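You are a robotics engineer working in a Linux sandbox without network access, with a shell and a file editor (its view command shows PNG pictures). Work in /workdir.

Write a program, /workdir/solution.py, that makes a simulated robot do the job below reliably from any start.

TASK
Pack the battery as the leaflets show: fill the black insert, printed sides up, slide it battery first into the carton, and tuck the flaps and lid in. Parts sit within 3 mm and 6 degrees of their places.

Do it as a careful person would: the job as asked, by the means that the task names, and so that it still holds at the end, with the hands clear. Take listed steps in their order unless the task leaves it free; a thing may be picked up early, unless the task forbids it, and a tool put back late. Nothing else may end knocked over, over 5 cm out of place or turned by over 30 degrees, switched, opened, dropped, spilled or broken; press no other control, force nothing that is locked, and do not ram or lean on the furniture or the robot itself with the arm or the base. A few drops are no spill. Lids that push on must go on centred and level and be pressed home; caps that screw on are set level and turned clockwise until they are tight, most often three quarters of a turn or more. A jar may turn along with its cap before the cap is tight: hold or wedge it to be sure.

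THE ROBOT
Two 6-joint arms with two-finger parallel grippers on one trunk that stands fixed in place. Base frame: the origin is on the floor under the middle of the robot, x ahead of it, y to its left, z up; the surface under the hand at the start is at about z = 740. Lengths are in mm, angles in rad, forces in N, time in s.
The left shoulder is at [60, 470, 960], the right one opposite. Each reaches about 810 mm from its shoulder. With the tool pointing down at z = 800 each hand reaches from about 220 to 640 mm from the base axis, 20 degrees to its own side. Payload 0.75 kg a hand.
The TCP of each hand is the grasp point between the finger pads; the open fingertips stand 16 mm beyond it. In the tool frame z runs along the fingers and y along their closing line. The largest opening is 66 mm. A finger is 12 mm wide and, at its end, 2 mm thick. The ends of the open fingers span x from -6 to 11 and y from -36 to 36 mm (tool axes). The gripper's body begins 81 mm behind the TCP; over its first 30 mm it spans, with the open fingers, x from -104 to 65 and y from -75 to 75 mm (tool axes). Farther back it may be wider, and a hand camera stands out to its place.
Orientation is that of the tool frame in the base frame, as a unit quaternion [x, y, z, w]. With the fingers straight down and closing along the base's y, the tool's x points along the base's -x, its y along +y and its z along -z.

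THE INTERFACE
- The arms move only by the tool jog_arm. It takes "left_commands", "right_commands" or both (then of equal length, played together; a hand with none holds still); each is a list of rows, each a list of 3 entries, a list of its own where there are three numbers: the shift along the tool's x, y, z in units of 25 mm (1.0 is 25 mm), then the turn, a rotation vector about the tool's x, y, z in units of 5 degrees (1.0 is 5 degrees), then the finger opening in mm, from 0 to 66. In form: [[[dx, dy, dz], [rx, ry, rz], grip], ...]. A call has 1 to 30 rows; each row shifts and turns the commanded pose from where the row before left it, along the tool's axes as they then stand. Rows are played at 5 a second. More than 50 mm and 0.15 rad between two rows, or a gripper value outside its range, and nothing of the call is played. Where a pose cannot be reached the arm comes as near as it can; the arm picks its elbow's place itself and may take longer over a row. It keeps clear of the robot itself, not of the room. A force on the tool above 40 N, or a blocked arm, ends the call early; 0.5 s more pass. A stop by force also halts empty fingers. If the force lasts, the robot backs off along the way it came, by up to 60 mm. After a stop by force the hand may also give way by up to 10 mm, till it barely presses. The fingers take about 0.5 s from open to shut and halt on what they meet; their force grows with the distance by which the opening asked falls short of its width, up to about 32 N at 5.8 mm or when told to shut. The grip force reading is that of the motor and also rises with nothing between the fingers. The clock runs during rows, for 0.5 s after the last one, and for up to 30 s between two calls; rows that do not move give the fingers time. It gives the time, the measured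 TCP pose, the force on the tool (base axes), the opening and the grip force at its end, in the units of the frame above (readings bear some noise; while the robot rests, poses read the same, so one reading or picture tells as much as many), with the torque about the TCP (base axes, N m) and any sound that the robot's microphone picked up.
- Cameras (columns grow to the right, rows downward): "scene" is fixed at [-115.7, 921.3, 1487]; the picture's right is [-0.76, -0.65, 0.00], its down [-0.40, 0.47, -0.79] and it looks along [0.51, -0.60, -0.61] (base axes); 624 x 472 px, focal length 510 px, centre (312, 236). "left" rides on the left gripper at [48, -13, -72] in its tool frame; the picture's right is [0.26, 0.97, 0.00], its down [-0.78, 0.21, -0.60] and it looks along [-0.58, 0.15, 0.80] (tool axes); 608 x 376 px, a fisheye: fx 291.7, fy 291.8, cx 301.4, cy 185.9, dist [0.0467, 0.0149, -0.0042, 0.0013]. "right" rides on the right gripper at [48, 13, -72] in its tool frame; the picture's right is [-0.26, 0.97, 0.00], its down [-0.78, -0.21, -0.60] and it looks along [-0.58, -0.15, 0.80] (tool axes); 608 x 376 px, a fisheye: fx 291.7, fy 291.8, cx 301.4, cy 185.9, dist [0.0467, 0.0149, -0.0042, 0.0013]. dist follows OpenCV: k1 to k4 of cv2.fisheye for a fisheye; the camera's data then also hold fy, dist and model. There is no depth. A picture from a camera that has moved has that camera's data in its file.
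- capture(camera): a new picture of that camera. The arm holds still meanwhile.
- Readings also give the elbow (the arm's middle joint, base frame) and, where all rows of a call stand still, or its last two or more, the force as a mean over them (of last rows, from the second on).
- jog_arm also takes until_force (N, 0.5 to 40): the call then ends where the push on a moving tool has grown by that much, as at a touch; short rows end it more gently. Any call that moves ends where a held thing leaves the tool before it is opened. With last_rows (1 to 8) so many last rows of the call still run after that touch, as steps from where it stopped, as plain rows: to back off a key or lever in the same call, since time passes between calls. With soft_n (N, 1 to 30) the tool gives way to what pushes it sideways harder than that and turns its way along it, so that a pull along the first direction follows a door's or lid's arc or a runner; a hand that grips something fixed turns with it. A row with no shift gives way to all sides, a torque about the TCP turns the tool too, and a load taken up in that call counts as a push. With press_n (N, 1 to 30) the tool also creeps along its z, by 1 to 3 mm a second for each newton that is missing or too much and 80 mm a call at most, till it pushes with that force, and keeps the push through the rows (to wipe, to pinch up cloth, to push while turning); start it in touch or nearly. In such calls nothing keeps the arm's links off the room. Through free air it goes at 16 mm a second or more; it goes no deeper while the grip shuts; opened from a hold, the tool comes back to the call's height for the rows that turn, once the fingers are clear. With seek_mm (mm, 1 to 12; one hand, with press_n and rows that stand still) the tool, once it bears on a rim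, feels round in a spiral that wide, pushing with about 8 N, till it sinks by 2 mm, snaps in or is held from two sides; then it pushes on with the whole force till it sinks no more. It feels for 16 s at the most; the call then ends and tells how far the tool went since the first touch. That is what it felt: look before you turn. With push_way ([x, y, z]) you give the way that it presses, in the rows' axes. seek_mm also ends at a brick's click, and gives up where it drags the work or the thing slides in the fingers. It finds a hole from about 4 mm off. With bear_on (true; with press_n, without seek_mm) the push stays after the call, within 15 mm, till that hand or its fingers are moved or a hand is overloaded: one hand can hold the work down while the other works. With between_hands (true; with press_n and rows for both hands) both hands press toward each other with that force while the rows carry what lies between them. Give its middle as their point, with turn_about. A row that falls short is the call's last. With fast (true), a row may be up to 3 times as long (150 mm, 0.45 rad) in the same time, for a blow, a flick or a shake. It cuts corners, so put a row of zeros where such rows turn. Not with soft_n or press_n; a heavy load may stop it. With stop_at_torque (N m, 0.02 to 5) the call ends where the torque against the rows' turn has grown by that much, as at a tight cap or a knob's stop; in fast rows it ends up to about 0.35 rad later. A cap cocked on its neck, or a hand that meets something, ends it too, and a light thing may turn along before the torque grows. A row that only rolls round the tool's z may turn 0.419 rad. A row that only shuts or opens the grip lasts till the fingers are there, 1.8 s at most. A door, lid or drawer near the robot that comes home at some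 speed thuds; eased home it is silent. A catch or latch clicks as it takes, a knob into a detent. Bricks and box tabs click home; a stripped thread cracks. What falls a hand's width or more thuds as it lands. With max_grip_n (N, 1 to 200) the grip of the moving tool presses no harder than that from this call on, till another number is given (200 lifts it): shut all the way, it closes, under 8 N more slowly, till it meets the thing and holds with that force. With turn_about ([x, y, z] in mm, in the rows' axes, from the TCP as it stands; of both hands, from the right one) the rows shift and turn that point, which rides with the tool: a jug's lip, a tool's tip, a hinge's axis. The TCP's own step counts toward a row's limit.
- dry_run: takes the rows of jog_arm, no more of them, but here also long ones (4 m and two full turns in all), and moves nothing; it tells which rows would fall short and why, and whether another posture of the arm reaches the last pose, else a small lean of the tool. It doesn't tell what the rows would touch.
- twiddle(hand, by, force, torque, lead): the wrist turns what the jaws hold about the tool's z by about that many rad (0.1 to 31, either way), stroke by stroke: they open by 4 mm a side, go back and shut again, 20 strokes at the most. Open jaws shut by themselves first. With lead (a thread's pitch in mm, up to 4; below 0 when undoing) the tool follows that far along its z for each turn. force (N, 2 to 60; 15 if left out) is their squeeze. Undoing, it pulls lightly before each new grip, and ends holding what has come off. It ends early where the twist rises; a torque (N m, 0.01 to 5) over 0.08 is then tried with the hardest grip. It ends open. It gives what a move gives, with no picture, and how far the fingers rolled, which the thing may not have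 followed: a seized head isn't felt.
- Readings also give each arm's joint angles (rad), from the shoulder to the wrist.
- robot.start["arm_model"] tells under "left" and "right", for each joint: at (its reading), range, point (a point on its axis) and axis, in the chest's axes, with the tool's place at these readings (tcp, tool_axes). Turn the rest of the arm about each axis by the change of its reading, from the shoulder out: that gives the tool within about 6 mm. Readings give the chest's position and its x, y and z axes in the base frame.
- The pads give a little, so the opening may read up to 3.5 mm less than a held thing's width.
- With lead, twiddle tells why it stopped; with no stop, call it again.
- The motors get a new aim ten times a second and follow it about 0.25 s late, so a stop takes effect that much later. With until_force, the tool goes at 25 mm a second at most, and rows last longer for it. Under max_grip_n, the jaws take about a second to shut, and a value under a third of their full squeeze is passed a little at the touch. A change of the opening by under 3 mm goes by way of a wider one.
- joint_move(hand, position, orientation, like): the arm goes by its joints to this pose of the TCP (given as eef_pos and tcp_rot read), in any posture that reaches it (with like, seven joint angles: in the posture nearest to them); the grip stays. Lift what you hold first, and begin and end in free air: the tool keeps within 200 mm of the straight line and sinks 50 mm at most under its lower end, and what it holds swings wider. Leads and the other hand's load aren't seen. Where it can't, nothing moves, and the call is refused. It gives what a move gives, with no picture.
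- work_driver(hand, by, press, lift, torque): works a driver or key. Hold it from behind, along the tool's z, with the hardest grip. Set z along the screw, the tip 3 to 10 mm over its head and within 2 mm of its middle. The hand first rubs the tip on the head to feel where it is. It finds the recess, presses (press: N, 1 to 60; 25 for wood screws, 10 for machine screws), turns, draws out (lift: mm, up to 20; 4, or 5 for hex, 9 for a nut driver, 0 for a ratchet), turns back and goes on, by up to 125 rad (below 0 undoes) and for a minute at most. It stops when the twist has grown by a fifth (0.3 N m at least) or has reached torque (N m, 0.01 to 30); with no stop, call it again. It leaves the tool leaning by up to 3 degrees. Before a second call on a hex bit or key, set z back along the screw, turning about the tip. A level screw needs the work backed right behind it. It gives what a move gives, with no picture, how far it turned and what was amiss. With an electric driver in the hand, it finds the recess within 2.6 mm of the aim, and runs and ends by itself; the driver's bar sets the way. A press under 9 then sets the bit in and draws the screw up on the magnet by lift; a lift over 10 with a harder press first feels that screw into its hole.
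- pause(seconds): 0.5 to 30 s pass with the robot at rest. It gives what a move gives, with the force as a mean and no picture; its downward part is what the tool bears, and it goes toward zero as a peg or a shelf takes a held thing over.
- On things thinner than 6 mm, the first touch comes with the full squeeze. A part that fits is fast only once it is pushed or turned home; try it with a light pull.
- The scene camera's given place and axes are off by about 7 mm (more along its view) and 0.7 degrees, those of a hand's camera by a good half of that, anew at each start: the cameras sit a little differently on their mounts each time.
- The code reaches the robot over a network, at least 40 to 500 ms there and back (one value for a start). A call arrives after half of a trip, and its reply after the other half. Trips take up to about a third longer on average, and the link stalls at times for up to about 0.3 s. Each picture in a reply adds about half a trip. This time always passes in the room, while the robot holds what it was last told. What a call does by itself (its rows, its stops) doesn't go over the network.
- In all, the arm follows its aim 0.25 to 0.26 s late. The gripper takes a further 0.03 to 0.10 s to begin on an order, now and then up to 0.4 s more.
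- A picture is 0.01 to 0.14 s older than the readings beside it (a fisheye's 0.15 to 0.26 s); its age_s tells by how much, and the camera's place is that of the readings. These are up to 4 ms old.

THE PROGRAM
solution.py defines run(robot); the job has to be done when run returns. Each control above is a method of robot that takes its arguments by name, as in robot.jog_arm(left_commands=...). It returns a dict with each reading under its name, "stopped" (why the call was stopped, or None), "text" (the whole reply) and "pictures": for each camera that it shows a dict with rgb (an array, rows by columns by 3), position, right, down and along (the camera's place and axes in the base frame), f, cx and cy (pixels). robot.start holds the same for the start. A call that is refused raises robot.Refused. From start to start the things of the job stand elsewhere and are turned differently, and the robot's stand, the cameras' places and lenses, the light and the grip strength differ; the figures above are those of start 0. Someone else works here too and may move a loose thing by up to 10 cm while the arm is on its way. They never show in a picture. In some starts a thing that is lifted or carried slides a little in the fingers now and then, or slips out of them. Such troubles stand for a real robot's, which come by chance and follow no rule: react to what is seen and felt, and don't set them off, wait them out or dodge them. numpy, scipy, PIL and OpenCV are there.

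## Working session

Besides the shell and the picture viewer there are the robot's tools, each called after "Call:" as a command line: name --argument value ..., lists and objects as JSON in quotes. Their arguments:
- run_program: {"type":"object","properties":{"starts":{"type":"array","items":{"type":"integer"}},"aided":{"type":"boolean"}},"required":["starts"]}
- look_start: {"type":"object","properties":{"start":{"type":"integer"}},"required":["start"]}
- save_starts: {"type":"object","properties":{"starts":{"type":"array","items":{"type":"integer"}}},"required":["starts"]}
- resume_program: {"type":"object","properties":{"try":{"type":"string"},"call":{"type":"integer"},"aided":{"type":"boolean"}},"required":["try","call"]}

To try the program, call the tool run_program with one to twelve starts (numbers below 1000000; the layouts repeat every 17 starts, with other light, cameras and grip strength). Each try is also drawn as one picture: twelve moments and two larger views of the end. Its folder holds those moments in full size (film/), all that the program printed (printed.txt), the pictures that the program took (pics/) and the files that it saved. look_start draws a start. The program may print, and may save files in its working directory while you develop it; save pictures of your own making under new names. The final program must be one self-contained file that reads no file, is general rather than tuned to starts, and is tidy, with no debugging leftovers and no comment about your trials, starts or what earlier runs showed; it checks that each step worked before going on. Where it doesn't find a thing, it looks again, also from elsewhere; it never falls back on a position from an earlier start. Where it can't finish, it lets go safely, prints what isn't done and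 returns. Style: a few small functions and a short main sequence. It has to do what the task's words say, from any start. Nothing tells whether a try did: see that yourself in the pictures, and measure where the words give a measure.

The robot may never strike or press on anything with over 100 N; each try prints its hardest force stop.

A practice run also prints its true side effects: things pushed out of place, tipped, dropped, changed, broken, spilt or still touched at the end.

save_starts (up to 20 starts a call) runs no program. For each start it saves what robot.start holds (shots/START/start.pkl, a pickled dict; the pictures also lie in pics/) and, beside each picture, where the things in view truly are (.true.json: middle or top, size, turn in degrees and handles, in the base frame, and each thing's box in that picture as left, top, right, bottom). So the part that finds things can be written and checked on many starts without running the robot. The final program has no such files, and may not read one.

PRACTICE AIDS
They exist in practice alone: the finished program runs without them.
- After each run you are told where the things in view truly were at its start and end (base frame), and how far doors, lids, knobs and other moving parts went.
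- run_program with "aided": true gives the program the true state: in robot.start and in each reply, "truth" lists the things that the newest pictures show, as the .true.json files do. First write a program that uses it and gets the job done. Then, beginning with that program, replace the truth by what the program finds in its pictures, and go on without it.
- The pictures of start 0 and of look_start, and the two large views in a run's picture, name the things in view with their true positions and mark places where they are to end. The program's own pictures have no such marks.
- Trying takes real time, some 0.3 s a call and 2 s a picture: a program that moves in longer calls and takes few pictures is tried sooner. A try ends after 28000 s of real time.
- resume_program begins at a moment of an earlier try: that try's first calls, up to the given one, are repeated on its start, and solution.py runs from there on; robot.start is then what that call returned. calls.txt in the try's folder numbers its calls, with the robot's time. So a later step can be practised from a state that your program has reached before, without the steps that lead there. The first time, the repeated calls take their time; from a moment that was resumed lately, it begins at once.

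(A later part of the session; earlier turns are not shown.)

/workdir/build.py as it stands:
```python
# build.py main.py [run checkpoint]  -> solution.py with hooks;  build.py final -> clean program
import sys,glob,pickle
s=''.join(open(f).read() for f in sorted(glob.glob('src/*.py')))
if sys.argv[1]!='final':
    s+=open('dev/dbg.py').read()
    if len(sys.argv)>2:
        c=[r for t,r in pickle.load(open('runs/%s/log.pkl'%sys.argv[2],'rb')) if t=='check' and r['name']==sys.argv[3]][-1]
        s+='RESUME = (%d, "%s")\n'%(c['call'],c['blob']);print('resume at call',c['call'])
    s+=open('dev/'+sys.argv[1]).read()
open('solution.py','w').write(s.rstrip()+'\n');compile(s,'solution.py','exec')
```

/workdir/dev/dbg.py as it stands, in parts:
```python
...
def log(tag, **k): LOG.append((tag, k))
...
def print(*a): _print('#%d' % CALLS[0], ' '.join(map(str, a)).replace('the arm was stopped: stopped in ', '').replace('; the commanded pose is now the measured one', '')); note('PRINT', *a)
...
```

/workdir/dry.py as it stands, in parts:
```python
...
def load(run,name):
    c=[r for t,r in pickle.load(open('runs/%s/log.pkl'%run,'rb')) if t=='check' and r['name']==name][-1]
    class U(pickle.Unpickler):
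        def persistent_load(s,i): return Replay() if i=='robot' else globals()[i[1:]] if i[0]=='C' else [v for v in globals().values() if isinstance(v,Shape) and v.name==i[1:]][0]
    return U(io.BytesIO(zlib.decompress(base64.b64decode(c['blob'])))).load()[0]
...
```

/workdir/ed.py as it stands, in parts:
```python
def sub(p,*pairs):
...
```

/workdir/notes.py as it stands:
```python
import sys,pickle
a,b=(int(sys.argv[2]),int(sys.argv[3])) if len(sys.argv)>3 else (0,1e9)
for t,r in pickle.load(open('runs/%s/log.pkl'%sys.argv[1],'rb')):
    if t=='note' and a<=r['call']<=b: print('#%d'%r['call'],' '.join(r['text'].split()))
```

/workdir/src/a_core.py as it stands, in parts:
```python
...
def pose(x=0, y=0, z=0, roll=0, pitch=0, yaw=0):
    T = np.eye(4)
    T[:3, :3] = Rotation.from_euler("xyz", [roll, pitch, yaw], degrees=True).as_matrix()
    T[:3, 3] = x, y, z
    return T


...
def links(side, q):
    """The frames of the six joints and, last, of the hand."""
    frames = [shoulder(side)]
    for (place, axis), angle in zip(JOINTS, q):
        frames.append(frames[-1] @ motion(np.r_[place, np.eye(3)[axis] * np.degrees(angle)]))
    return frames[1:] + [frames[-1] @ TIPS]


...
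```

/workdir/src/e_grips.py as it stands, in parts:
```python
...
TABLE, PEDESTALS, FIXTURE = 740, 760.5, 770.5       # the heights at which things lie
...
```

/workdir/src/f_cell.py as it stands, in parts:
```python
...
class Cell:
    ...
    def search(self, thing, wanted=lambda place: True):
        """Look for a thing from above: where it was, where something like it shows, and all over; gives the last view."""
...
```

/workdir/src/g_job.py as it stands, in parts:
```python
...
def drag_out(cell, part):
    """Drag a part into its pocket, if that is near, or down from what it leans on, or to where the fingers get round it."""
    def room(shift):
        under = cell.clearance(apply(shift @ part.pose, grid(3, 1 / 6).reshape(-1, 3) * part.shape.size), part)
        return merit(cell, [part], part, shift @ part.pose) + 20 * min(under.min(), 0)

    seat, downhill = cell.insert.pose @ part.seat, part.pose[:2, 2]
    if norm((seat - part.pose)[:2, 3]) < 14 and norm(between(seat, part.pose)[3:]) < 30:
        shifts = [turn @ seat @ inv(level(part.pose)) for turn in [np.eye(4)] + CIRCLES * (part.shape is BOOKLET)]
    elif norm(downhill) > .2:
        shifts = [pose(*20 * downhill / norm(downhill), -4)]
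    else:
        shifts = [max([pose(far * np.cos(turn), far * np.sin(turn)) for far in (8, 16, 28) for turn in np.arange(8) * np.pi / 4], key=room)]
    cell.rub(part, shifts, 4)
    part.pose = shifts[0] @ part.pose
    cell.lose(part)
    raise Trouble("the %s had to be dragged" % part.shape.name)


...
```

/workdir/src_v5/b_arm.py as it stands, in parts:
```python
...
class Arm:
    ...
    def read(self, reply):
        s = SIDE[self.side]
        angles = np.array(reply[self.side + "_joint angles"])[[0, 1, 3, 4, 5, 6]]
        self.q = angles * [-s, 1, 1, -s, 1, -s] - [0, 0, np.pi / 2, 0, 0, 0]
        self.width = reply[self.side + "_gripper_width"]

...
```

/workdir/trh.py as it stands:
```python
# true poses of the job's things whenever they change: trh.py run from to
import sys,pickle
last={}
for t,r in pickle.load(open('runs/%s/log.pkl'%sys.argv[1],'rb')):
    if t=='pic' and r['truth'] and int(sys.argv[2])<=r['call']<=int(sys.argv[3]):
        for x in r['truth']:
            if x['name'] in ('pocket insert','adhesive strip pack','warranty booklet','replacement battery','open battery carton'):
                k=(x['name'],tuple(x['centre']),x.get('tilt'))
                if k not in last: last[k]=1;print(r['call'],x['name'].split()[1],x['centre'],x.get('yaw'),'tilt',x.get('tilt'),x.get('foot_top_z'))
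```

```bash
cd /workdir && python3 - <<'E'
from ed import sub
sub('src/g_job.py','''        shifts = [pose(*20 * downhill / norm(downhill), -4)]
''','''        shifts = [pose(*20 * downhill / norm(downhill), max(-20 * norm(downhill), TABLE + 4 - part.pose[2, 3]))]
''')
E
python3 - <<'E'
import glob,pickle,numpy as np
N={'pocket insert':'insert','adhesive strip pack':'strip','warranty booklet':'booklet','replacement battery':'battery','open battery carton':'carton','parts rest':'rest'}
for d in sorted(glob.glob('runs/0[2-4]*')):
    try: L=pickle.load(open(d+'/log.pkl','rb'))
    except Exception: continue
    first={};gr=set();rep=set()
    if not any(t=='pic' and r['call']<6 for t,r in L): continue
    for t,r in L:
        if t=='note' and r['text'].startswith('GRASP'): gr.add(r['text'].split()[2])
        if t=='pic' and r['truth']:
            for x in r['truth']:
                n=N.get(x['name'])
                if n and n not in gr:
                    F=first.setdefault(n,[]);c=np.array(x['centre'])
                    if not any(np.linalg.norm(c-f)<15 for f in F):
                        F.append(c)
                        if len(F)>(2 if n=='strip' else 1) and n not in rep: rep.add(n);print(d[5:],r['call'],n,F[0],c)
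E
python3 build.py z2.py
```

```text
020_start0 26 insert [276. 124. 747.] [326.  88. 754.]
020_start0 43 strip [403. 191. 761.] [462. 199. 776.]
020_start0 92 booklet [446. 107. 761.] [446. 105. 777.]
020_start0 115 battery [417. 294. 762.] [416. 295. 777.]
020_start5 28 strip [458. 148. 761.] [333.  77. 774.]
020_start5 84 booklet [486.  57. 761.] [322.  78. 782.]
020_start5 108 battery [490. 247. 762.] [341. 166. 776.]
029_start1 33 strip [453. -43. 761.] [516. -39. 780.]
029_start1 113 insert [335.  31. 747.] [317.  29. 747.]
029_start2 39 insert [345. -54. 747.] [337.  89. 755.]
029_start2 66 strip [454. -22. 761.] [505.  -9. 773.]
029_start3 57 insert [255.  60. 747.] [276. -16. 756.]
029_start3 80 strip [383. -57. 761.] [303. -61. 777.]
029_start4 138 insert [242. 241. 747.] [327. 214. 755.]
029_start4 155 strip [419. 101. 761.] [480.  98. 776.]
029_start5 29 strip [458. 148. 761.] [338.  77. 775.]
029_start6 34 insert [270. 175. 747.] [302.  57. 755.]
029_start6 54 strip [395.  -7. 761.] [325.   6. 776.]
030_start2 34 insert [345. -54. 747.] [338.  92. 756.]
030_start2 55 strip [454. -22. 761.] [514. -25. 776.]
030_start2 108 booklet [ 480. -113.  761.] [334.  42. 774.]
030_start2 136 battery [489.  77. 762.] [489.  76. 778.]
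030_start4 31 insert [242. 241. 747.] [325. 215. 756.]
030_start4 49 strip [419. 101. 761.] [344. 164. 774.]
030_start5 24 strip [458. 148. 761.] [518. 146. 777.]
030_start5 80 booklet [486.  57. 761.] [318.  76. 783.]
030_start5 107 battery [490. 247. 762.] [341. 167. 772.]
030_start5 144 insert [331. 127. 747.] [419. 204. 783.]
031_start11 39 insert [389. -64. 747.] [391. -61. 762.]
031_start11 63 strip [528.  88. 761.] [418. -40. 780.]
031_start11 127 booklet [548.  -5. 761.] [548.  -5. 776.]
031_start11 159 battery [568. 184. 762.] [568. 183. 777.]
031_start14 29 insert [332.  37. 747.] [343. 113. 757.]
031_start14 48 strip [433. 107. 761.] [361.  64. 775.]
031_start14 94 booklet [467.  19. 761.] [467.  18. 776.]
031_start14 179 battery [459. 208. 762.] [340. 153. 773.]
031_start15 28 insert [353.  66. 747.] [353.  66. 762.]
031_start15 56 strip [509.  76. 761.] [440.  29. 773.]
031_start16 28 strip [468. 181. 761.] [528. 185. 778.]
031_start16 83 booklet [506.  94. 761.] [509.  93. 777.]
031_start16 108 battery [488. 283. 762.] [266. 169. 772.]
031_start16 143 insert [281. 132. 747.] [370. 305. 784.]
031_start3 32 insert [255.  60. 747.] [256.  60. 762.]
031_start3 55 strip [383. -57. 761.] [443. -45. 776.]
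031_start7 35 insert [237. 213. 747.] [329.  62. 754.]
031_start7 55 strip [423.  53. 761.] [350.  11. 775.]
031_start7 102 booklet [457. -35. 761.] [457. -35. 778.]
031_start7 130 battery [449. 155. 762.] [328. 102. 774.]
031_start8 35 insert [302. 167. 747.] [333.  67. 747.]
031_start9 44 insert [248. -57. 747.] [311.  53. 759.]
031_start9 61 strip [395. -18. 761.] [324.  -2. 776.]
031_start9 112 booklet [ 417. -110.  761.] [ 418. -109.  779.]
031_start9 145 battery [434.  79. 762.] [306.  94. 771.]
032_start13 264 carton [320. 440. 780.] [339. 443. 791.]
032_start3 214 carton [320. 340. 780.] [321. 369. 790.]
036_start14 175 carton [320. 440. 780.] [320. 436. 795.]
036_start4 286 carton [320. 490. 780.] [321. 503. 788.]
047_start30 204 carton [320. 440. 780.] [320. 436. 797.]
049_start41 20 insert [237. 213. 747.] [287. 298. 747.]
```

Call:
run_program --starts '[42,43,44,45,46,47,48,49]' --aided true

```text
start 42: the program ran to its end; ended at 908 s after 509 calls; force stops 0; side effects: none; picture: runs/062_start42/film.png
truly, at the start (base frame, mm): pocket insert middle [302.0, 167.0, 747.0], turned -88.0 degrees; replacement battery middle [444.0, 164.0, 762.0], turned -84.0 degrees; warranty booklet middle [463.0, -25.0, 761.0], turned -84.0 degrees; adhesive strip pack middle [424.0, 61.0, 761.0], turned -84.0 degrees; adhesive strip pack middle [484.0, 68.0, 761.0], turned -84.0 degrees; open battery carton middle [370.0, 490.0, 780.0], turned 180.0 degrees; dust flap middle [314.0, 382.0, 781.0], turned to 105.0 degrees (shut 0.0, open 150.0); tuck tongue middle [370.0, 366.0, 768.0], turned to 80.0 degrees (shut -20.0, open 90.0); carton lid middle [370.0, 381.0, 769.0], turned to 100.0 degrees (shut 0.0, open 175.0); dust flap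 middle [426.0, 382.0, 781.0], turned to 105.0 degrees (shut 0.0, open 150.0); parts rest middle [453.0, 74.0, 750.0], turned -84.0 degrees; leaflet middle [646.0, 530.0, 873.0], turned -86.0 degrees; leaflet middle [704.0, 69.0, 873.0], turned -93.0 degrees
truly, at the end (base frame, mm): pocket insert middle [345.0, 212.0, 750.0], turned -88.0 degrees; replacement battery middle [342.0, 267.0, 756.0], turned -88.0 degrees; warranty booklet middle [345.0, 184.0, 757.0], turned -87.0 degrees; adhesive strip pack middle [329.0, 164.0, 749.0], turned -88.0 degrees; adhesive strip pack middle [364.0, 162.0, 750.0], turned -88.0 degrees; open battery carton middle [370.0, 490.0, 780.0], turned 180.0 degrees; parts rest middle [453.0, 74.0, 750.0], turned -84.0 degrees; tuck tongue middle [370.0, 366.0, 768.0], turned to 80.0 degrees (shut -20.0, open 90.0); dust flap middle [314.0, 382.0, 781.0], turned to 105.0 degrees (shut 0.0, open 150.0); yellow cell nest middle [525.0, -458.0, 746.0], turned -90.0 degrees; blue cell nest middle [525.0, -373.0, 746.0], turned -90.0 degrees; white cell nest middle [525.0, -288.0, 746.0], turned -90.0 degrees; leaflet middle [704.0, 69.0, 873.0], turned -93.0 degrees; long sample battery middle [675.0, -453.0, 762.0], turned 0.0 degrees; short sample battery middle [675.0, -375.0, 762.0], turned 0.0 degrees; cell rest middle [675.0, -375.0, 750.0], turned -90.0 degrees
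truly, parts that move: dust flap turns from 0 (shut) to 150 (open) degrees: 105 at the start, 105 to 105 on the way, 105 at the end; tuck tongue turns from -20 (shut) to 90 (open) degrees: 80 at the start, 80 to 80 on the way, 80 at the end; carton lid turns from 0 (shut) to 175 (open) degrees: 100 at the start, 100 to 100 on the way, 100 at the end; dust flap turns from 0 (shut) to 150 (open) degrees: 105 at the start, 105 to 105 on the way, 105 at the end; dust flap turns from 0 (shut) to 150 (open) degrees: 105 at the start, 105 to 105 on the way, 105 at the end
#36 Trying again: DROP insert at [317. 111. 788.]
#60 Trying again: DROP strip pack at [487.  67. 780.]
#166 Trying again: row 14 (left hand): the held thing left the tool
#243 Trying again: DROP insert at [317. 117. 785.]
#281 Trying again: row 21 (left hand): the held thing left the tool
#297 Trying again: the booklet had to be dragged
#303 Trying again: the booklet is out of reach
#317 Trying again: the booklet had to be dragged
#329 Trying again: the booklet had to be dragged
#341 Trying again: the booklet had to be dragged
#353 Trying again: the booklet had to be dragged
#365 Trying again: the booklet had to be dragged
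#377 Trying again: the booklet had to be dragged
#389 Trying again: the booklet had to be dragged
#401 Trying again: the booklet had to be dragged
#413 Trying again: the booklet had to be dragged
#425 Trying again: the booklet had to be dragged
#437 Trying again: the booklet had to be dragged
#449 Trying again: the booklet had to be dragged
#461 Trying again: the booklet had to be dragged
#473 Trying again: the booklet had to be dragged
#485 Trying again: the booklet had to be dragged
#497 Trying again: the booklet had to be dragged
#509 Not done: load carton (the booklet had to be dragged)

start 43: the program ran to its end; ended at 728 s after 327 calls; force stops 0; side effects: none; picture: runs/062_start43/film.png
truly, at the start (base frame, mm): pocket insert middle [248.0, -57.0, 747.0], turned -103.0 degrees; replacement battery middle [434.0, 79.0, 762.0], turned -95.0 degrees; warranty booklet middle [417.0, -110.0, 761.0], turned -95.0 degrees; adhesive strip pack middle [395.0, -18.0, 761.0], turned -95.0 degrees; adhesive strip pack middle [455.0, -23.0, 761.0], turned -95.0 degrees; open battery carton middle [320.0, 340.0, 780.0], turned 180.0 degrees; dust flap middle [376.0, 232.0, 781.0], turned to 105.0 degrees (shut 0.0, open 150.0); tuck tongue middle [320.0, 216.0, 768.0], turned to 80.0 degrees (shut -20.0, open 90.0); carton lid middle [320.0, 231.0, 769.0], turned to 100.0 degrees (shut 0.0, open 175.0); dust flap middle [264.0, 232.0, 781.0], turned to 105.0 degrees (shut 0.0, open 150.0); parts rest middle [426.0, -10.0, 750.0], turned -95.0 degrees; white cell nest middle [475.0, -438.0, 746.0], turned -90.0 degrees; blue cell nest middle [475.0, -523.0, 746.0], turned -90.0 degrees; leaflet middle [650.0, -89.0, 873.0], turned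 -89.0 degrees; slim sample battery middle [625.0, -447.0, 762.0], turned 0.0 degrees; yellow cell nest middle [475.0, -608.0, 746.0], turned -90.0 degrees
truly, at the end (base frame, mm): open battery carton middle [319.0, 340.0, 780.0], turned 180.0 degrees; tuck tongue middle [319.0, 243.0, 788.0], turned to -7.6 degrees (shut -20.0, open 90.0); white cell nest middle [475.0, -438.0, 746.0], turned -90.0 degrees; carton lid middle [319.0, 238.0, 780.0], turned to 11.8 degrees (shut 0.0, open 175.0); blue cell nest middle [475.0, -523.0, 746.0], turned -90.0 degrees; yellow cell nest middle [475.0, -608.0, 746.0], turned -90.0 degrees; leaflet middle [629.0, 370.0, 873.0], turned -90.0 degrees; slim sample battery middle [625.0, -447.0, 762.0], turned 0.0 degrees; short sample battery middle [625.0, -525.0, 762.0], turned 0.0 degrees; cell rest middle [625.0, -525.0, 750.0], turned -90.0 degrees; long sample battery middle [625.0, -603.0, 762.0], turned 0.0 degrees; folded red t-shirt middle [370.0, 798.0, 769.0], turned -89.0 degrees; folded grey t-shirt middle [366.0, 788.0, 749.0], turned -91.0 degrees
truly, parts that move: dust flap turns from 0 (shut) to 150 (open) degrees: 105 at the start, 105 to 105 on the way, 105 at the end; tuck tongue turns from -20 (shut) to 90 (open) degrees: 80 at the start, -25 to 80.1 on the way, -7.6 at the end; carton lid turns from 0 (shut) to 175 (open) degrees: 100 at the start, -0 to 100.3 on the way, 11.8 at the end; dust flap turns from 0 (shut) to 150 (open) degrees: 105 at the start, -0 to 105 on the way, 5.8 at the end; dust flap turns from 0 (shut) to 150 (open) degrees: 105 at the start, 105 to 105 on the way, 105 at the end; dust flap turns from 0 (shut) to 150 (open) degrees: 105 at the start, -0 to 105 on the way,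 5.8 at the end
#75 Trying again: DROP strip pack at [367.   6. 783.]
#100 Trying again: DROP strip pack at [352. -17. 780.]
#327 The battery is packed.

start 44: the program ran to its end; ended at 735 s after 423 calls; force stops 0; side effects: none; picture: runs/062_start44/film.png
truly, at the start (base frame, mm): pocket insert middle [338.0, 189.0, 747.0], turned -79.0 degrees; replacement battery middle [542.0, 271.0, 762.0], turned -105.0 degrees; warranty booklet middle [493.0, 87.0, 761.0], turned -105.0 degrees; adhesive strip pack middle [487.0, 182.0, 761.0], turned -105.0 degrees; adhesive strip pack middle [545.0, 166.0, 761.0], turned -105.0 degrees; open battery carton middle [420.0, 490.0, 780.0], turned 180.0 degrees; tuck tongue middle [420.0, 366.0, 768.0], turned to 80.0 degrees (shut -20.0, open 90.0); carton lid middle [420.0, 381.0, 769.0], turned to 100.0 degrees (shut 0.0, open 175.0); dust flap middle [476.0, 382.0, 781.0], turned to 105.0 degrees (shut 0.0, open 150.0); parts rest middle [519.0, 184.0, 750.0], turned -105.0 degrees
truly, at the end (base frame, mm): open battery carton middle [420.0, 490.0, 780.0], turned -180.0 degrees; tuck tongue middle [420.0, 394.0, 788.0], turned to -7.3 degrees (shut -20.0, open 90.0); carton lid middle [420.0, 388.0, 780.0], turned to 11.4 degrees (shut 0.0, open 175.0); yellow cell nest middle [575.0, -458.0, 746.0], turned -90.0 degrees; blue cell nest middle [575.0, -373.0, 746.0], turned -90.0 degrees; white cell nest middle [575.0, -288.0, 746.0], turned -90.0 degrees; parts rest middle [519.0, 184.0, 750.0], turned -105.0 degrees
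truly, parts that move: tuck tongue turns from -20 (shut) to 90 (open) degrees: 80 at the start, -25 to 80.1 on the way, -7.3 at the end; carton lid turns from 0 (shut) to 175 (open) degrees: 100 at the start, -0 to 100.9 on the way, 11.4 at the end; dust flap turns from 0 (shut) to 150 (open) degrees: 105 at the start, 5.7 to 105 on the way, 5.7 at the end; dust flap turns from 0 (shut) to 150 (open) degrees: 105 at the start, 1.7 to 105 on the way, 1.7 at the end; dust flap turns from 0 (shut) to 150 (open) degrees: 105 at the start, -0 to 105 on the way, 5.7 at the end; dust flap turns from 0 (shut) to 150 (open) degrees: 105 at the start, -0 to 105 on the way, 5.7 at the end; dust flap turns from 0 (shut) to 150 (open) degrees: 105 at the start, 105 to 105 on the way, 105 at the end; dust flap turns from 0 (shut) to 150 (open) degrees: 105 at the start, 105 to 105 on the way, 105 at the end
#67 Trying again: DROP strip pack at [336. 154. 813.]
#90 Trying again: DROP insert at [368. 159. 789.]
#157 Trying again: DROP booklet at [381. 115. 785.]
#248 Trying again: DROP battery at [549. 266. 781.]
#316 Trying again: DROP insert at [382. 206. 786.]
#423 The battery is packed.

start 45: the program ran to its end; ended at 1472 s after 535 calls; force stops 0; side effects: none; picture: runs/062_start45/film.png
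truly, at the start (base frame, mm): pocket insert middle [389.0, -64.0, 747.0], turned 91.0 degrees; replacement battery middle [568.0, 184.0, 762.0], turned -96.0 degrees; warranty booklet middle [548.0, -5.0, 761.0], turned -96.0 degrees; adhesive strip pack middle [528.0, 88.0, 761.0], turned -96.0 degrees; adhesive strip pack middle [587.0, 81.0, 761.0], turned -96.0 degrees; open battery carton middle [470.0, 390.0, 780.0], turned 180.0 degrees; folded red t-shirt middle [520.0, 848.0, 769.0], turned -89.0 degrees; folded grey t-shirt middle [516.0, 838.0, 749.0], turned -91.0 degrees; white cell nest middle [625.0, -388.0, 746.0], turned -90.0 degrees; parts rest middle [559.0, 94.0, 750.0], turned -96.0 degrees
truly, at the end (base frame, mm): pocket insert middle [402.0, 17.0, 747.0], turned -96.0 degrees; replacement battery middle [568.0, 184.0, 762.0], turned -96.0 degrees; warranty booklet middle [548.0, -5.0, 761.0], turned -96.0 degrees; adhesive strip pack middle [528.0, 88.0, 761.0], turned -96.0 degrees; adhesive strip pack middle [418.0, -34.0, 747.0], turned -95.0 degrees; open battery carton middle [470.0, 390.0, 780.0], turned 180.0 degrees; parts rest middle [559.0, 94.0, 750.0], turned -96.0 degrees; dust flap middle [414.0, 282.0, 781.0], turned to 105.0 degrees (shut 0.0, open 150.0); carton lid middle [470.0, 281.0, 769.0], turned to 100.0 degrees (shut 0.0, open 175.0); tuck tongue middle [470.0, 266.0, 768.0], turned to 80.0 degrees (shut -20.0, open 90.0); dust flap middle [526.0, 282.0, 781.0], turned to 105.0 degrees (shut 0.0, open 150.0); leaflet middle [784.0, -31.0, 873.0], turned -89.0 degrees; white cell nest middle [625.0, -388.0, 746.0], turned -90.0 degrees
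truly, parts that move: dust flap turns from 0 (shut) to 150 (open) degrees: 105 at the start, 105 to 105 on the way, 105 at the end; carton lid turns from 0 (shut) to 175 (open) degrees: 100 at the start, 100 to 100 on the way, 100 at the end; tuck tongue turns from -20 (shut) to 90 (open) degrees: 80 at the start, 80 to 80 on the way, 80 at the end; dust flap turns from 0 (shut) to 150 (open) degrees: 105 at the start, 105 to 105 on the way, 105 at the end; dust flap turns from 0 (shut) to 150 (open) degrees: 105 at the start, 105 to 105 on the way, 105 at the end
#84 Trying again: DROP strip pack at [439. -37. 794.]
#99 Trying again: the strip pack had to be dragged
#121 Trying again: the strip pack had to be dragged
#143 Trying again: the strip pack had to be dragged
#163 Trying again: the strip pack had to be dragged
#183 Trying again: the strip pack had to be dragged
#203 Trying again: the strip pack had to be dragged
#223 Trying again: the strip pack had to be dragged
#243 Trying again: the strip pack had to be dragged
#263 Trying again: the strip pack had to be dragged
#283 Trying again: the strip pack had to be dragged
#303 Trying again: the strip pack had to be dragged
#323 Trying again: the strip pack had to be dragged
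#343 Trying again: the strip pack had to be dragged
#363 Trying again: the strip pack had to be dragged
#383 Trying again: the strip pack had to be dragged
#403 Trying again: the strip pack had to be dragged
#423 Trying again: the strip pack had to be dragged
#443 Trying again: the strip pack had to be dragged
#463 Trying again: the strip pack had to be dragged
#483 Trying again: the strip pack had to be dragged
#503 Trying again: the strip pack had to be dragged
#520 Trying again: the strip pack had to be dragged
#535 Not done: load carton (the strip pack had to be dragged)

start 46: the program ran to its end; ended at 1215 s after 585 calls; force stops 0; side effects: none; picture: runs/062_start46/film.png
truly, at the start (base frame, mm): pocket insert middle [301.0, 131.0, 747.0], turned -65.0 degrees; replacement battery middle [521.0, 231.0, 762.0], turned -92.0 degrees; warranty booklet middle [515.0, 41.0, 761.0], turned -92.0 degrees; adhesive strip pack middle [488.0, 132.0, 761.0], turned -92.0 degrees; adhesive strip pack middle [548.0, 130.0, 761.0], turned -92.0 degrees; open battery carton middle [370.0, 440.0, 780.0], turned 180.0 degrees; tuck tongue middle [370.0, 316.0, 768.0], turned to 80.0 degrees (shut -20.0, open 90.0); dust flap middle [426.0, 332.0, 781.0], turned to 105.0 degrees (shut 0.0, open 150.0); carton lid middle [370.0, 331.0, 769.0], turned to 100.0 degrees (shut 0.0, open 175.0); parts rest middle [518.0, 141.0, 750.0], turned -92.0 degrees; leaflet middle [689.0, 35.0, 873.0], turned -90.0 degrees
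truly, at the end (base frame, mm): open battery carton middle [369.0, 440.0, 780.0], turned 180.0 degrees; tuck tongue middle [369.0, 344.0, 788.0], turned to -7.5 degrees (shut -20.0, open 90.0); carton lid middle [369.0, 338.0, 780.0], turned to 11.6 degrees (shut 0.0, open 175.0); blue cell nest middle [525.0, -423.0, 746.0], turned -90.0 degrees; yellow cell nest middle [525.0, -508.0, 746.0], turned -90.0 degrees; white cell nest middle [525.0, -338.0, 746.0], turned -90.0 degrees; short sample battery middle [675.0, -425.0, 762.0], turned 0.0 degrees; leaflet middle [712.0, 483.0, 873.0], turned -94.0 degrees; long sample battery middle [675.0, -503.0, 762.0], turned 0.0 degrees; slim sample battery middle [675.0, -347.0, 762.0], turned 0.0 degrees; cell rest middle [675.0, -425.0, 750.0], turned -90.0 degrees; parts rest middle [520.0, 140.0, 750.0], turned -92.0 degrees
truly, parts that move: tuck tongue turns from -20 (shut) to 90 (open) degrees: 80 at the start, -25 to 80.1 on the way, -7.5 at the end; dust flap turns from 0 (shut) to 150 (open) degrees: 105 at the start, 5.7 to 105 on the way, 5.7 at the end; carton lid turns from 0 (shut) to 175 (open) degrees: 100 at the start, -0 to 100.2 on the way, 11.6 at the end; dust flap turns from 0 (shut) to 150 (open) degrees: 105 at the start, 105 to 105 on the way, 105 at the end; dust flap turns from 0 (shut) to 150 (open) degrees: 105 at the start, 105 to 105 on the way, 105 at the end; dust flap turns from 0 (shut) to 150 (open) degrees: 105 at the start, -0 to 105 on the way, 5.7 at the end; dust flap turns from 0 (shut) to 150 (open) degrees: 105 at the start, 105 to 105 on the way, 105 at the end; dust flap turns from 0 (shut) to 150 (open) degrees: 105 at the start, -0 to 105 on the way, 5.7 at the end
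#42 Trying again: DROP insert at [334. 124. 790.]
#63 Trying again: DROP strip pack at [382.  74. 780.]
#176 Trying again: DROP battery at [505. 225. 780.]
#189 Trying again: the battery had to be dragged
#203 Trying again: the battery had to be dragged
#217 Trying again: the battery had to be dragged
#229 Trying again: the battery had to be dragged
#243 Trying again: the battery had to be dragged
#256 Trying again: the battery had to be dragged
#269 Trying again: the battery had to be dragged
#283 Trying again: the battery had to be dragged
#296 Trying again: the battery had to be dragged
#317 Trying again: the battery is not held
#330 Trying again: the battery had to be dragged
#352 Trying again: the battery is not held
#365 Trying again: the battery had to be dragged
#387 Trying again: the battery is not held
#400 Trying again: the battery had to be dragged
#418 Trying again: the battery is not held
#431 Trying again: the battery had to be dragged
#491 Trying again: DROP insert at [373. 182. 788.]
#585 The battery is packed.

start 47: the program ran to its end; ended at 840 s after 419 calls; force stops 0; side effects: none; picture: runs/062_start47/film.png
truly, at the start (base frame, mm): pocket insert middle [227.0, 86.0, 747.0], turned -74.0 degrees; replacement battery middle [412.0, 129.0, 762.0], turned -99.0 degrees; warranty booklet middle [383.0, -59.0, 761.0], turned -99.0 degrees; adhesive strip pack middle [367.0, 34.0, 761.0], turned -99.0 degrees; adhesive strip pack middle [427.0, 25.0, 761.0], turned -99.0 degrees; open battery carton middle [320.0, 440.0, 780.0], turned 180.0 degrees; tuck tongue middle [320.0, 316.0, 768.0], turned to 80.0 degrees (shut -20.0, open 90.0); carton lid middle [320.0, 331.0, 769.0], turned to 100.0 degrees (shut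 0.0, open 175.0); parts rest middle [399.0, 40.0, 750.0], turned -99.0 degrees; dust flap middle [264.0, 332.0, 781.0], turned to 105.0 degrees (shut 0.0, open 150.0); leaflet middle [653.0, 477.0, 873.0], turned -88.0 degrees; white cell nest middle [475.0, -338.0, 746.0], turned -90.0 degrees; leaflet middle [649.0, 14.0, 873.0], turned -92.0 degrees; blue cell nest middle [475.0, -423.0, 746.0], turned -90.0 degrees; slim sample battery middle [625.0, -347.0, 762.0], turned 0.0 degrees
truly, at the end (base frame, mm): open battery carton middle [320.0, 440.0, 780.0], turned -180.0 degrees; tuck tongue middle [320.0, 344.0, 788.0], turned to -7.6 degrees (shut -20.0, open 90.0); carton lid middle [320.0, 338.0, 780.0], turned to 11.8 degrees (shut 0.0, open 175.0); blue cell nest middle [475.0, -423.0, 746.0], turned -90.0 degrees; yellow cell nest middle [475.0, -508.0, 746.0], turned -90.0 degrees; white cell nest middle [475.0, -338.0, 746.0], turned -90.0 degrees; leaflet middle [653.0, 477.0, 873.0], turned -88.0 degrees; short sample battery middle [625.0, -425.0, 762.0], turned 0.0 degrees; long sample battery middle [625.0, -503.0, 762.0], turned 0.0 degrees; slim sample battery middle [625.0, -347.0, 762.0], turned 0.0 degrees; cell rest middle [625.0, -425.0, 750.0], turned -90.0 degrees
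truly, parts that move: tuck tongue turns from -20 (shut) to 90 (open) degrees: 80 at the start, -25 to 80.1 on the way, -7.6 at the end; carton lid turns from 0 (shut) to 175 (open) degrees: 100 at the start, -0 to 100.2 on the way, 11.8 at the end; dust flap turns from 0 (shut) to 150 (open) degrees: 105 at the start, 105 to 105 on the way, 105 at the end; dust flap turns from 0 (shut) to 150 (open) degrees: 105 at the start, -0 to 105 on the way, 5.8 at the end; dust flap turns from 0 (shut) to 150 (open) degrees: 105 at the start, -0 to 105 on the way, 5.8 at the end; dust flap turns from 0 (shut) to 150 (open) degrees: 105 at the start, 105 to 105 on the way, 105 at the end; dust flap turns from 0 (shut) to 150 (open) degrees: 105 at the start, 105 to 105 on the way, 105 at the end; dust flap turns from 0 (shut) to 150 (open) degrees: 105 at the start, 105 to 105 on the way, 105 at the end
#43 Trying again: DROP insert at [280.  79. 787.]
#66 Trying again: DROP strip pack at [325.  27. 811.]
#186 Trying again: the battery had to be dragged
#291 Trying again: DROP insert at [317. 177. 787.]
#419 The battery is packed.

start 48: the program ran to its end; ended at 854 s after 399 calls; force stops 0; side effects: none; picture: runs/062_start48/film.png
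truly, at the start (base frame, mm): pocket insert middle [332.0, 37.0, 747.0], turned 90.0 degrees; replacement battery middle [459.0, 208.0, 762.0], turned -88.0 degrees; warranty booklet middle [467.0, 19.0, 761.0], turned -88.0 degrees; adhesive strip pack middle [433.0, 107.0, 761.0], turned -88.0 degrees; adhesive strip pack middle [493.0, 110.0, 761.0], turned -88.0 degrees; open battery carton middle [320.0, 440.0, 780.0], turned 180.0 degrees; dust flap middle [376.0, 332.0, 781.0], turned to 105.0 degrees (shut 0.0, open 150.0); tuck tongue middle [320.0, 316.0, 768.0], turned to 80.0 degrees (shut -20.0, open 90.0); carton lid middle [320.0, 331.0, 769.0], turned to 100.0 degrees (shut 0.0, open 175.0); dust flap middle [264.0, 332.0, 781.0], turned to 105.0 degrees (shut 0.0, open 150.0); parts rest middle [463.0, 118.0, 750.0], turned -88.0 degrees; white cell nest middle [475.0, -338.0, 746.0], turned -90.0 degrees; leaflet middle [676.0, 15.0, 873.0], turned -85.0 degrees; blue cell nest middle [475.0, -423.0, 746.0], turned -90.0 degrees; slim sample battery middle [625.0, -347.0, 762.0], turned 0.0 degrees
truly, at the end (base frame, mm): open battery carton middle [319.0, 440.0, 780.0], turned 180.0 degrees; tuck tongue middle [319.0, 343.0, 788.0], turned to -7.9 degrees (shut -20.0, open 90.0); carton lid middle [319.0, 338.0, 780.0], turned to 12.2 degrees (shut 0.0, open 175.0); blue cell nest middle [475.0, -423.0, 746.0], turned -90.0 degrees; yellow cell nest middle [475.0, -508.0, 746.0], turned -90.0 degrees; white cell nest middle [475.0, -338.0, 746.0], turned -90.0 degrees; short sample battery middle [625.0, -425.0, 762.0], turned 0.0 degrees; long sample battery middle [625.0, -503.0, 762.0], turned 0.0 degrees; leaflet middle [666.0,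 482.0, 873.0], turned -97.0 degrees; slim sample battery middle [625.0, -347.0, 762.0], turned 0.0 degrees; cell rest middle [625.0, -425.0, 750.0], turned -90.0 degrees; parts rest middle [463.0, 118.0, 750.0], turned -88.0 degrees
truly, parts that move: dust flap turns from 0 (shut) to 150 (open) degrees: 105 at the start, 105 to 105 on the way, 105 at the end; tuck tongue turns from -20 (shut) to 90 (open) degrees: 80 at the start, -25 to 80.1 on the way, -7.9 at the end; carton lid turns from 0 (shut) to 175 (open) degrees: 100 at the start, -0 to 100.3 on the way, 12.2 at the end; dust flap turns from 0 (shut) to 150 (open) degrees: 105 at the start, 31.3 to 105 on the way, 31.3 at the end; dust flap turns from 0 (shut) to 150 (open) degrees: 105 at the start, 5.9 to 105 on the way, 5.9 at the end; dust flap turns from 0 (shut) to 150 (open) degrees: 105 at the start, 105 to 105 on the way, 105 at the end; dust flap turns from 0 (shut) to 150 (open) degrees: 105 at the start, 105 to 105 on the way, 105 at the end; dust flap turns from 0 (shut) to 150 (open) degrees: 105 at the start, 105 to 105 on the way, 105 at the end
#47 Trying again: DROP insert at [341.  51. 807.]
#130 Trying again: DROP strip pack at [419. 115. 779.]
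#194 Trying again: DROP booklet at [455.  40. 780.]
#303 Trying again: DROP insert at [346. 163. 785.]
#399 The battery is packed.

start 49: the program ran to its end; ended at 811 s after 424 calls; force stops 0; side effects: none; picture: runs/062_start49/film.png
truly, at the start (base frame, mm): pocket insert middle [353.0, 66.0, 747.0], turned 75.0 degrees; replacement battery middle [530.0, 178.0, 762.0], turned -85.0 degrees; warranty booklet middle [547.0, -11.0, 761.0], turned -85.0 degrees; adhesive strip pack middle [509.0, 76.0, 761.0], turned -85.0 degrees; adhesive strip pack middle [569.0, 81.0, 761.0], turned -85.0 degrees; open battery carton middle [420.0, 490.0, 780.0], turned 180.0 degrees; tuck tongue middle [420.0, 366.0, 768.0], turned to 80.0 degrees (shut -20.0, open 90.0); carton lid middle [420.0, 381.0, 769.0], turned to 100.0 degrees (shut 0.0, open 175.0); dust flap middle [476.0, 382.0, 781.0], turned to 105.0 degrees (shut 0.0, open 150.0); parts rest middle [538.0, 88.0, 750.0], turned -85.0 degrees; leaflet middle [729.0, 72.0, 873.0], turned -88.0 degrees; leaflet middle [689.0, 530.0, 873.0], turned -87.0 degrees
truly, at the end (base frame, mm): open battery carton middle [420.0, 490.0, 780.0], turned 180.0 degrees; tuck tongue middle [420.0, 394.0, 788.0], turned to -7.4 degrees (shut -20.0, open 90.0); carton lid middle [420.0, 388.0, 780.0], turned to 11.5 degrees (shut 0.0, open 175.0); yellow cell nest middle [575.0, -458.0, 746.0], turned -90.0 degrees; blue cell nest middle [575.0, -373.0, 746.0], turned -90.0 degrees; white cell nest middle [575.0, -288.0, 746.0], turned -90.0 degrees; leaflet middle [689.0, 530.0, 873.0], turned -87.0 degrees
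truly, parts that move: tuck tongue turns from -20 (shut) to 90 (open) degrees: 80 at the start, -25 to 80 on the way, -7.4 at the end; carton lid turns from 0 (shut) to 175 (open) degrees: 100 at the start, -0 to 100.2 on the way, 11.5 at the end; dust flap turns from 0 (shut) to 150 (open) degrees: 105 at the start, 5.7 to 105 on the way, 5.7 at the end; dust flap turns from 0 (shut) to 150 (open) degrees: 105 at the start, -0 to 105 on the way, 5.7 at the end; dust flap turns from 0 (shut) to 150 (open) degrees: 105 at the start, -0 to 105 on the way, 5.7 at the end; dust flap turns from 0 (shut) to 150 (open) degrees: 105 at the start, 105 to 105 on the way, 105 at the end; dust flap turns from 0 (shut) to 150 (open) degrees: 105 at the start, 105 to 105 on the way, 105 at the end; dust flap turns from 0 (shut) to 150 (open) degrees: 35.4 at the start, 35.4 to 35.4 on the way, 35.4 at the end
#46 Trying again: DROP insert at [359.  67. 809.]
#93 Trying again: DROP strip pack at [557.  81. 785.]
#131 Trying again: the strip pack does not lie in its pocket
#143 Trying again: the strip pack had to be dragged
#155 Trying again: the strip pack had to be dragged
#176 Trying again: DROP strip pack at [498.  67. 767.]
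#273 Trying again: the battery has turned in the fingers
#424 The battery is packed.
```

```bash
cd /workdir && python3 build.py final; python3 notes.py 062_start45 84 145 | grep -v 'track' | cut -c1-170; python3 trh.py 062_start45 84 535 | head -12; cat > rb.py <<'E'
# hand poses during rubs: run from to
exec(open("dry.py").read().split("PATH=[]")[0])
import sys,re
run=sys.argv[1].replace('_','_start');L=pickle.load(open('runs/%s/log.pkl'%run,'rb'));off_={};txt={}
eu=lambda T:' '.join(str(np.r_[T[:3,3].round(1),Rotation.from_matrix(T[:3,:3]).as_euler('xyz',degrees=True).round()]).split())
for t,r in L:
    if t=='pic': off_[r['side']]=r['offsets']
    if t=='call': txt[r['call']]=r['text']
    if t=='follow' and int(sys.argv[2])<=r['call']<=int(sys.argv[3]):
        s=r['side'];o=off_.get(s,0);F=re.search(s+r'_wrist_force: (.*)',txt.get(r['call'],'')) 
        print(r['call'],s[0],'n%d'%r['n'],'want',eu(links(s,r['path'][-1]+o)[-1]),'got',links(s,r['q']+o)[-1][:3,3].round(1),F and F.group(1))
E
python3 rb.py 062_45 105 143
```

```text
#84 fingers (66,) w 65.9 [-0.77 0.83 -0.25] F 0.1
#84 PRINT Trying again: DROP strip pack at [439. -37. 794.]
#85 ADOPT strip pack True [433.07 -38.45 748.64 25.17 -1.32 -96.19] -> [433.04 -38.38 749.43 26.89 -0.7 -96.09] astray
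#85 misfit strip pack False [ 0.66 -0.52 0.85 0.2 -1.08 -0.11] 0.36 54/146
#91 fingers (0,) w 0.0 [-0.47 -0.26 -0.17] F 25.5
#95 fingers (66,) w 66.1 [0. 0. 0.] F 0.1
#99 fingers (66,) w 66.1 [-0.51 -0.23 -0.17] F 0.0
#99 PRINT Trying again: the strip pack had to be dragged
#107 ADOPT strip pack True [431.14 -38.02 747.74 21.48 0.16 -95.67] -> [431.34 -37.98 748.9 23.01 0.33 -95.67] astray
#107 misfit strip pack False [ 0.89 8.76 -2.47 17.19 0.05 -0.04] 0.92 142/146
#113 fingers (0,) w 0.0 [0.37 0.56 0.61] F 25.2
#117 fingers (66,) w 66.1 [-0.45 -0.29 -0.17] F 0.0
#121 fingers (66,) w 66.1 [0.16 0.09 1.68] F 0.1
#121 PRINT Trying again: the strip pack had to be dragged
#129 ADOPT strip pack True [430.7 -37.57 747.53 21.38 0.19 -95.47] -> [430.89 -37.52 748.73 23. 0.27 -95.5 ] astray
#129 misfit strip pack False [ 0.47 8.57 -1.93 17.44 0.26 0.12] 0.94 143/146
#135 fingers (0,) w 0.1 [0.19 0.28 0.3 ] F 25.0
#139 fingers (66,) w 65.9 [-0.36 -1.01 -0.1 ] F 0.0
#143 fingers (66,) w 65.9 [-0.06 -0.21 1.07] F 0.0
#143 PRINT Trying again: the strip pack had to be dragged
85 insert [402.0, 16.0, 747.0] -96.0 tilt 0 [740.0, 754.0]
85 battery [568.0, 184.0, 762.0] -96.0 tilt 0 [760.0, 765.0]
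85 booklet [548.0, -5.0, 761.0] -96.0 tilt 0 [760.0, 763.0]
85 strip [528.0, 88.0, 761.0] -96.0 tilt 0 [760.0, 762.0]
85 strip [426.0, -37.0, 750.0] -96.0 tilt 25 [744.0, 757.0]
85 battery [470.0, 390.0, 780.0] 180.0 tilt 0 [770.0, 790.0]
96 strip [423.0, -37.0, 750.0] -96.0 tilt 23 [744.0, 756.0]
118 strip [423.0, -36.0, 750.0] -95.0 tilt 22 [744.0, 756.0]
140 strip [421.0, -35.0, 749.0] -96.0 tilt 20 [744.0, 755.0]
160 strip [420.0, -35.0, 747.0] -96.0 tilt 8 [744.0, 750.0]
200 strip [419.0, -35.0, 747.0] -96.0 tilt 8 [744.0, 750.0]
220 strip [418.0, -35.0, 747.0] -95.0 tilt 8 [744.0, 749.0]
106 l n7 want [460.9 -39.6 939.7 0. 32. 90. ] got [462.9 -38.4 938.7] [4.5, -4.3, -0.2]
109 l n29 want [330.3 429.9 989.4 0. -0. -0. ] got [330.7 429.3 989.3] [2.5, -0.6, -0.6]
111 r n32 want [431. -37.8 785.9 -0. 20. 174. ] got [429.9 -38.9 786.7] [-4.6, -7.4, -0.7]
114 r n6 want [430.9 -38.2 755.7 1. 21. 174. ] got [431.1 -39.  755.7] [-1.7, -4.1, -1.1]
115 r n8 want [420.9 -37.1 741.5 1. 21. 174. ] got [423.  -33.7 747.7] [2.9, 4.9, 0.8]
116 r n7 want [423. -33.7 782.7 0. 21. 174. ] got [424.1 -31.9 785.1] [0.5, 0.7, -1.3]
119 r n2 want [416.7 -31.2 804. -0. 21. 174. ] got [418.2 -32.2 803.3] [2.2, 2.0, -2.9]
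124 r n27 want [ 330. -430. 990. 0. -0. -0.] got [ 329.7 -430.3  990.1] [2.4, 0.5, 0.4]
126 l n32 want [420. -40.2 940.9 -0. 32. 90. ] got [420.4 -41.7 940.2] [2.4, -3.1, -0.6]
128 l n7 want [460. -39.4 939.2 0. 32. 90. ] got [462.2 -38.6 940.2] [-9.7, 10.6, -3.5]
131 l n29 want [329.9 430.1 989.9 0. 0. 0. ] got [330.6 429.5 990.1] [5.6, 0.2, 0.9]
133 r n32 want [430.9 -37.7 785.7 0. 20. 174. ] got [429.1 -39.  784.9] [-4.6, -7.4, -1.0]
136 r n6 want [431.1 -37.4 755.8 1. 21. 175. ] got [430.9 -37.9 755.2] [1.2, 0.8, -1.1]
137 r n7 want [421.4 -36.6 741.9 1. 21. 174. ] got [424.3 -34.3 747.7] [2.3, 4.1, 2.6]
138 r n7 want [424.3 -34.3 782.7 0. 21. 174. ] got [424.9 -33.3 782.7] [1.0, 1.5, -1.7]
141 r n2 want [417. -33.5 801.2 0. 21. 174. ] got [416.6 -34.1 799.8] [-1.4, -3.4, -0.9]
```

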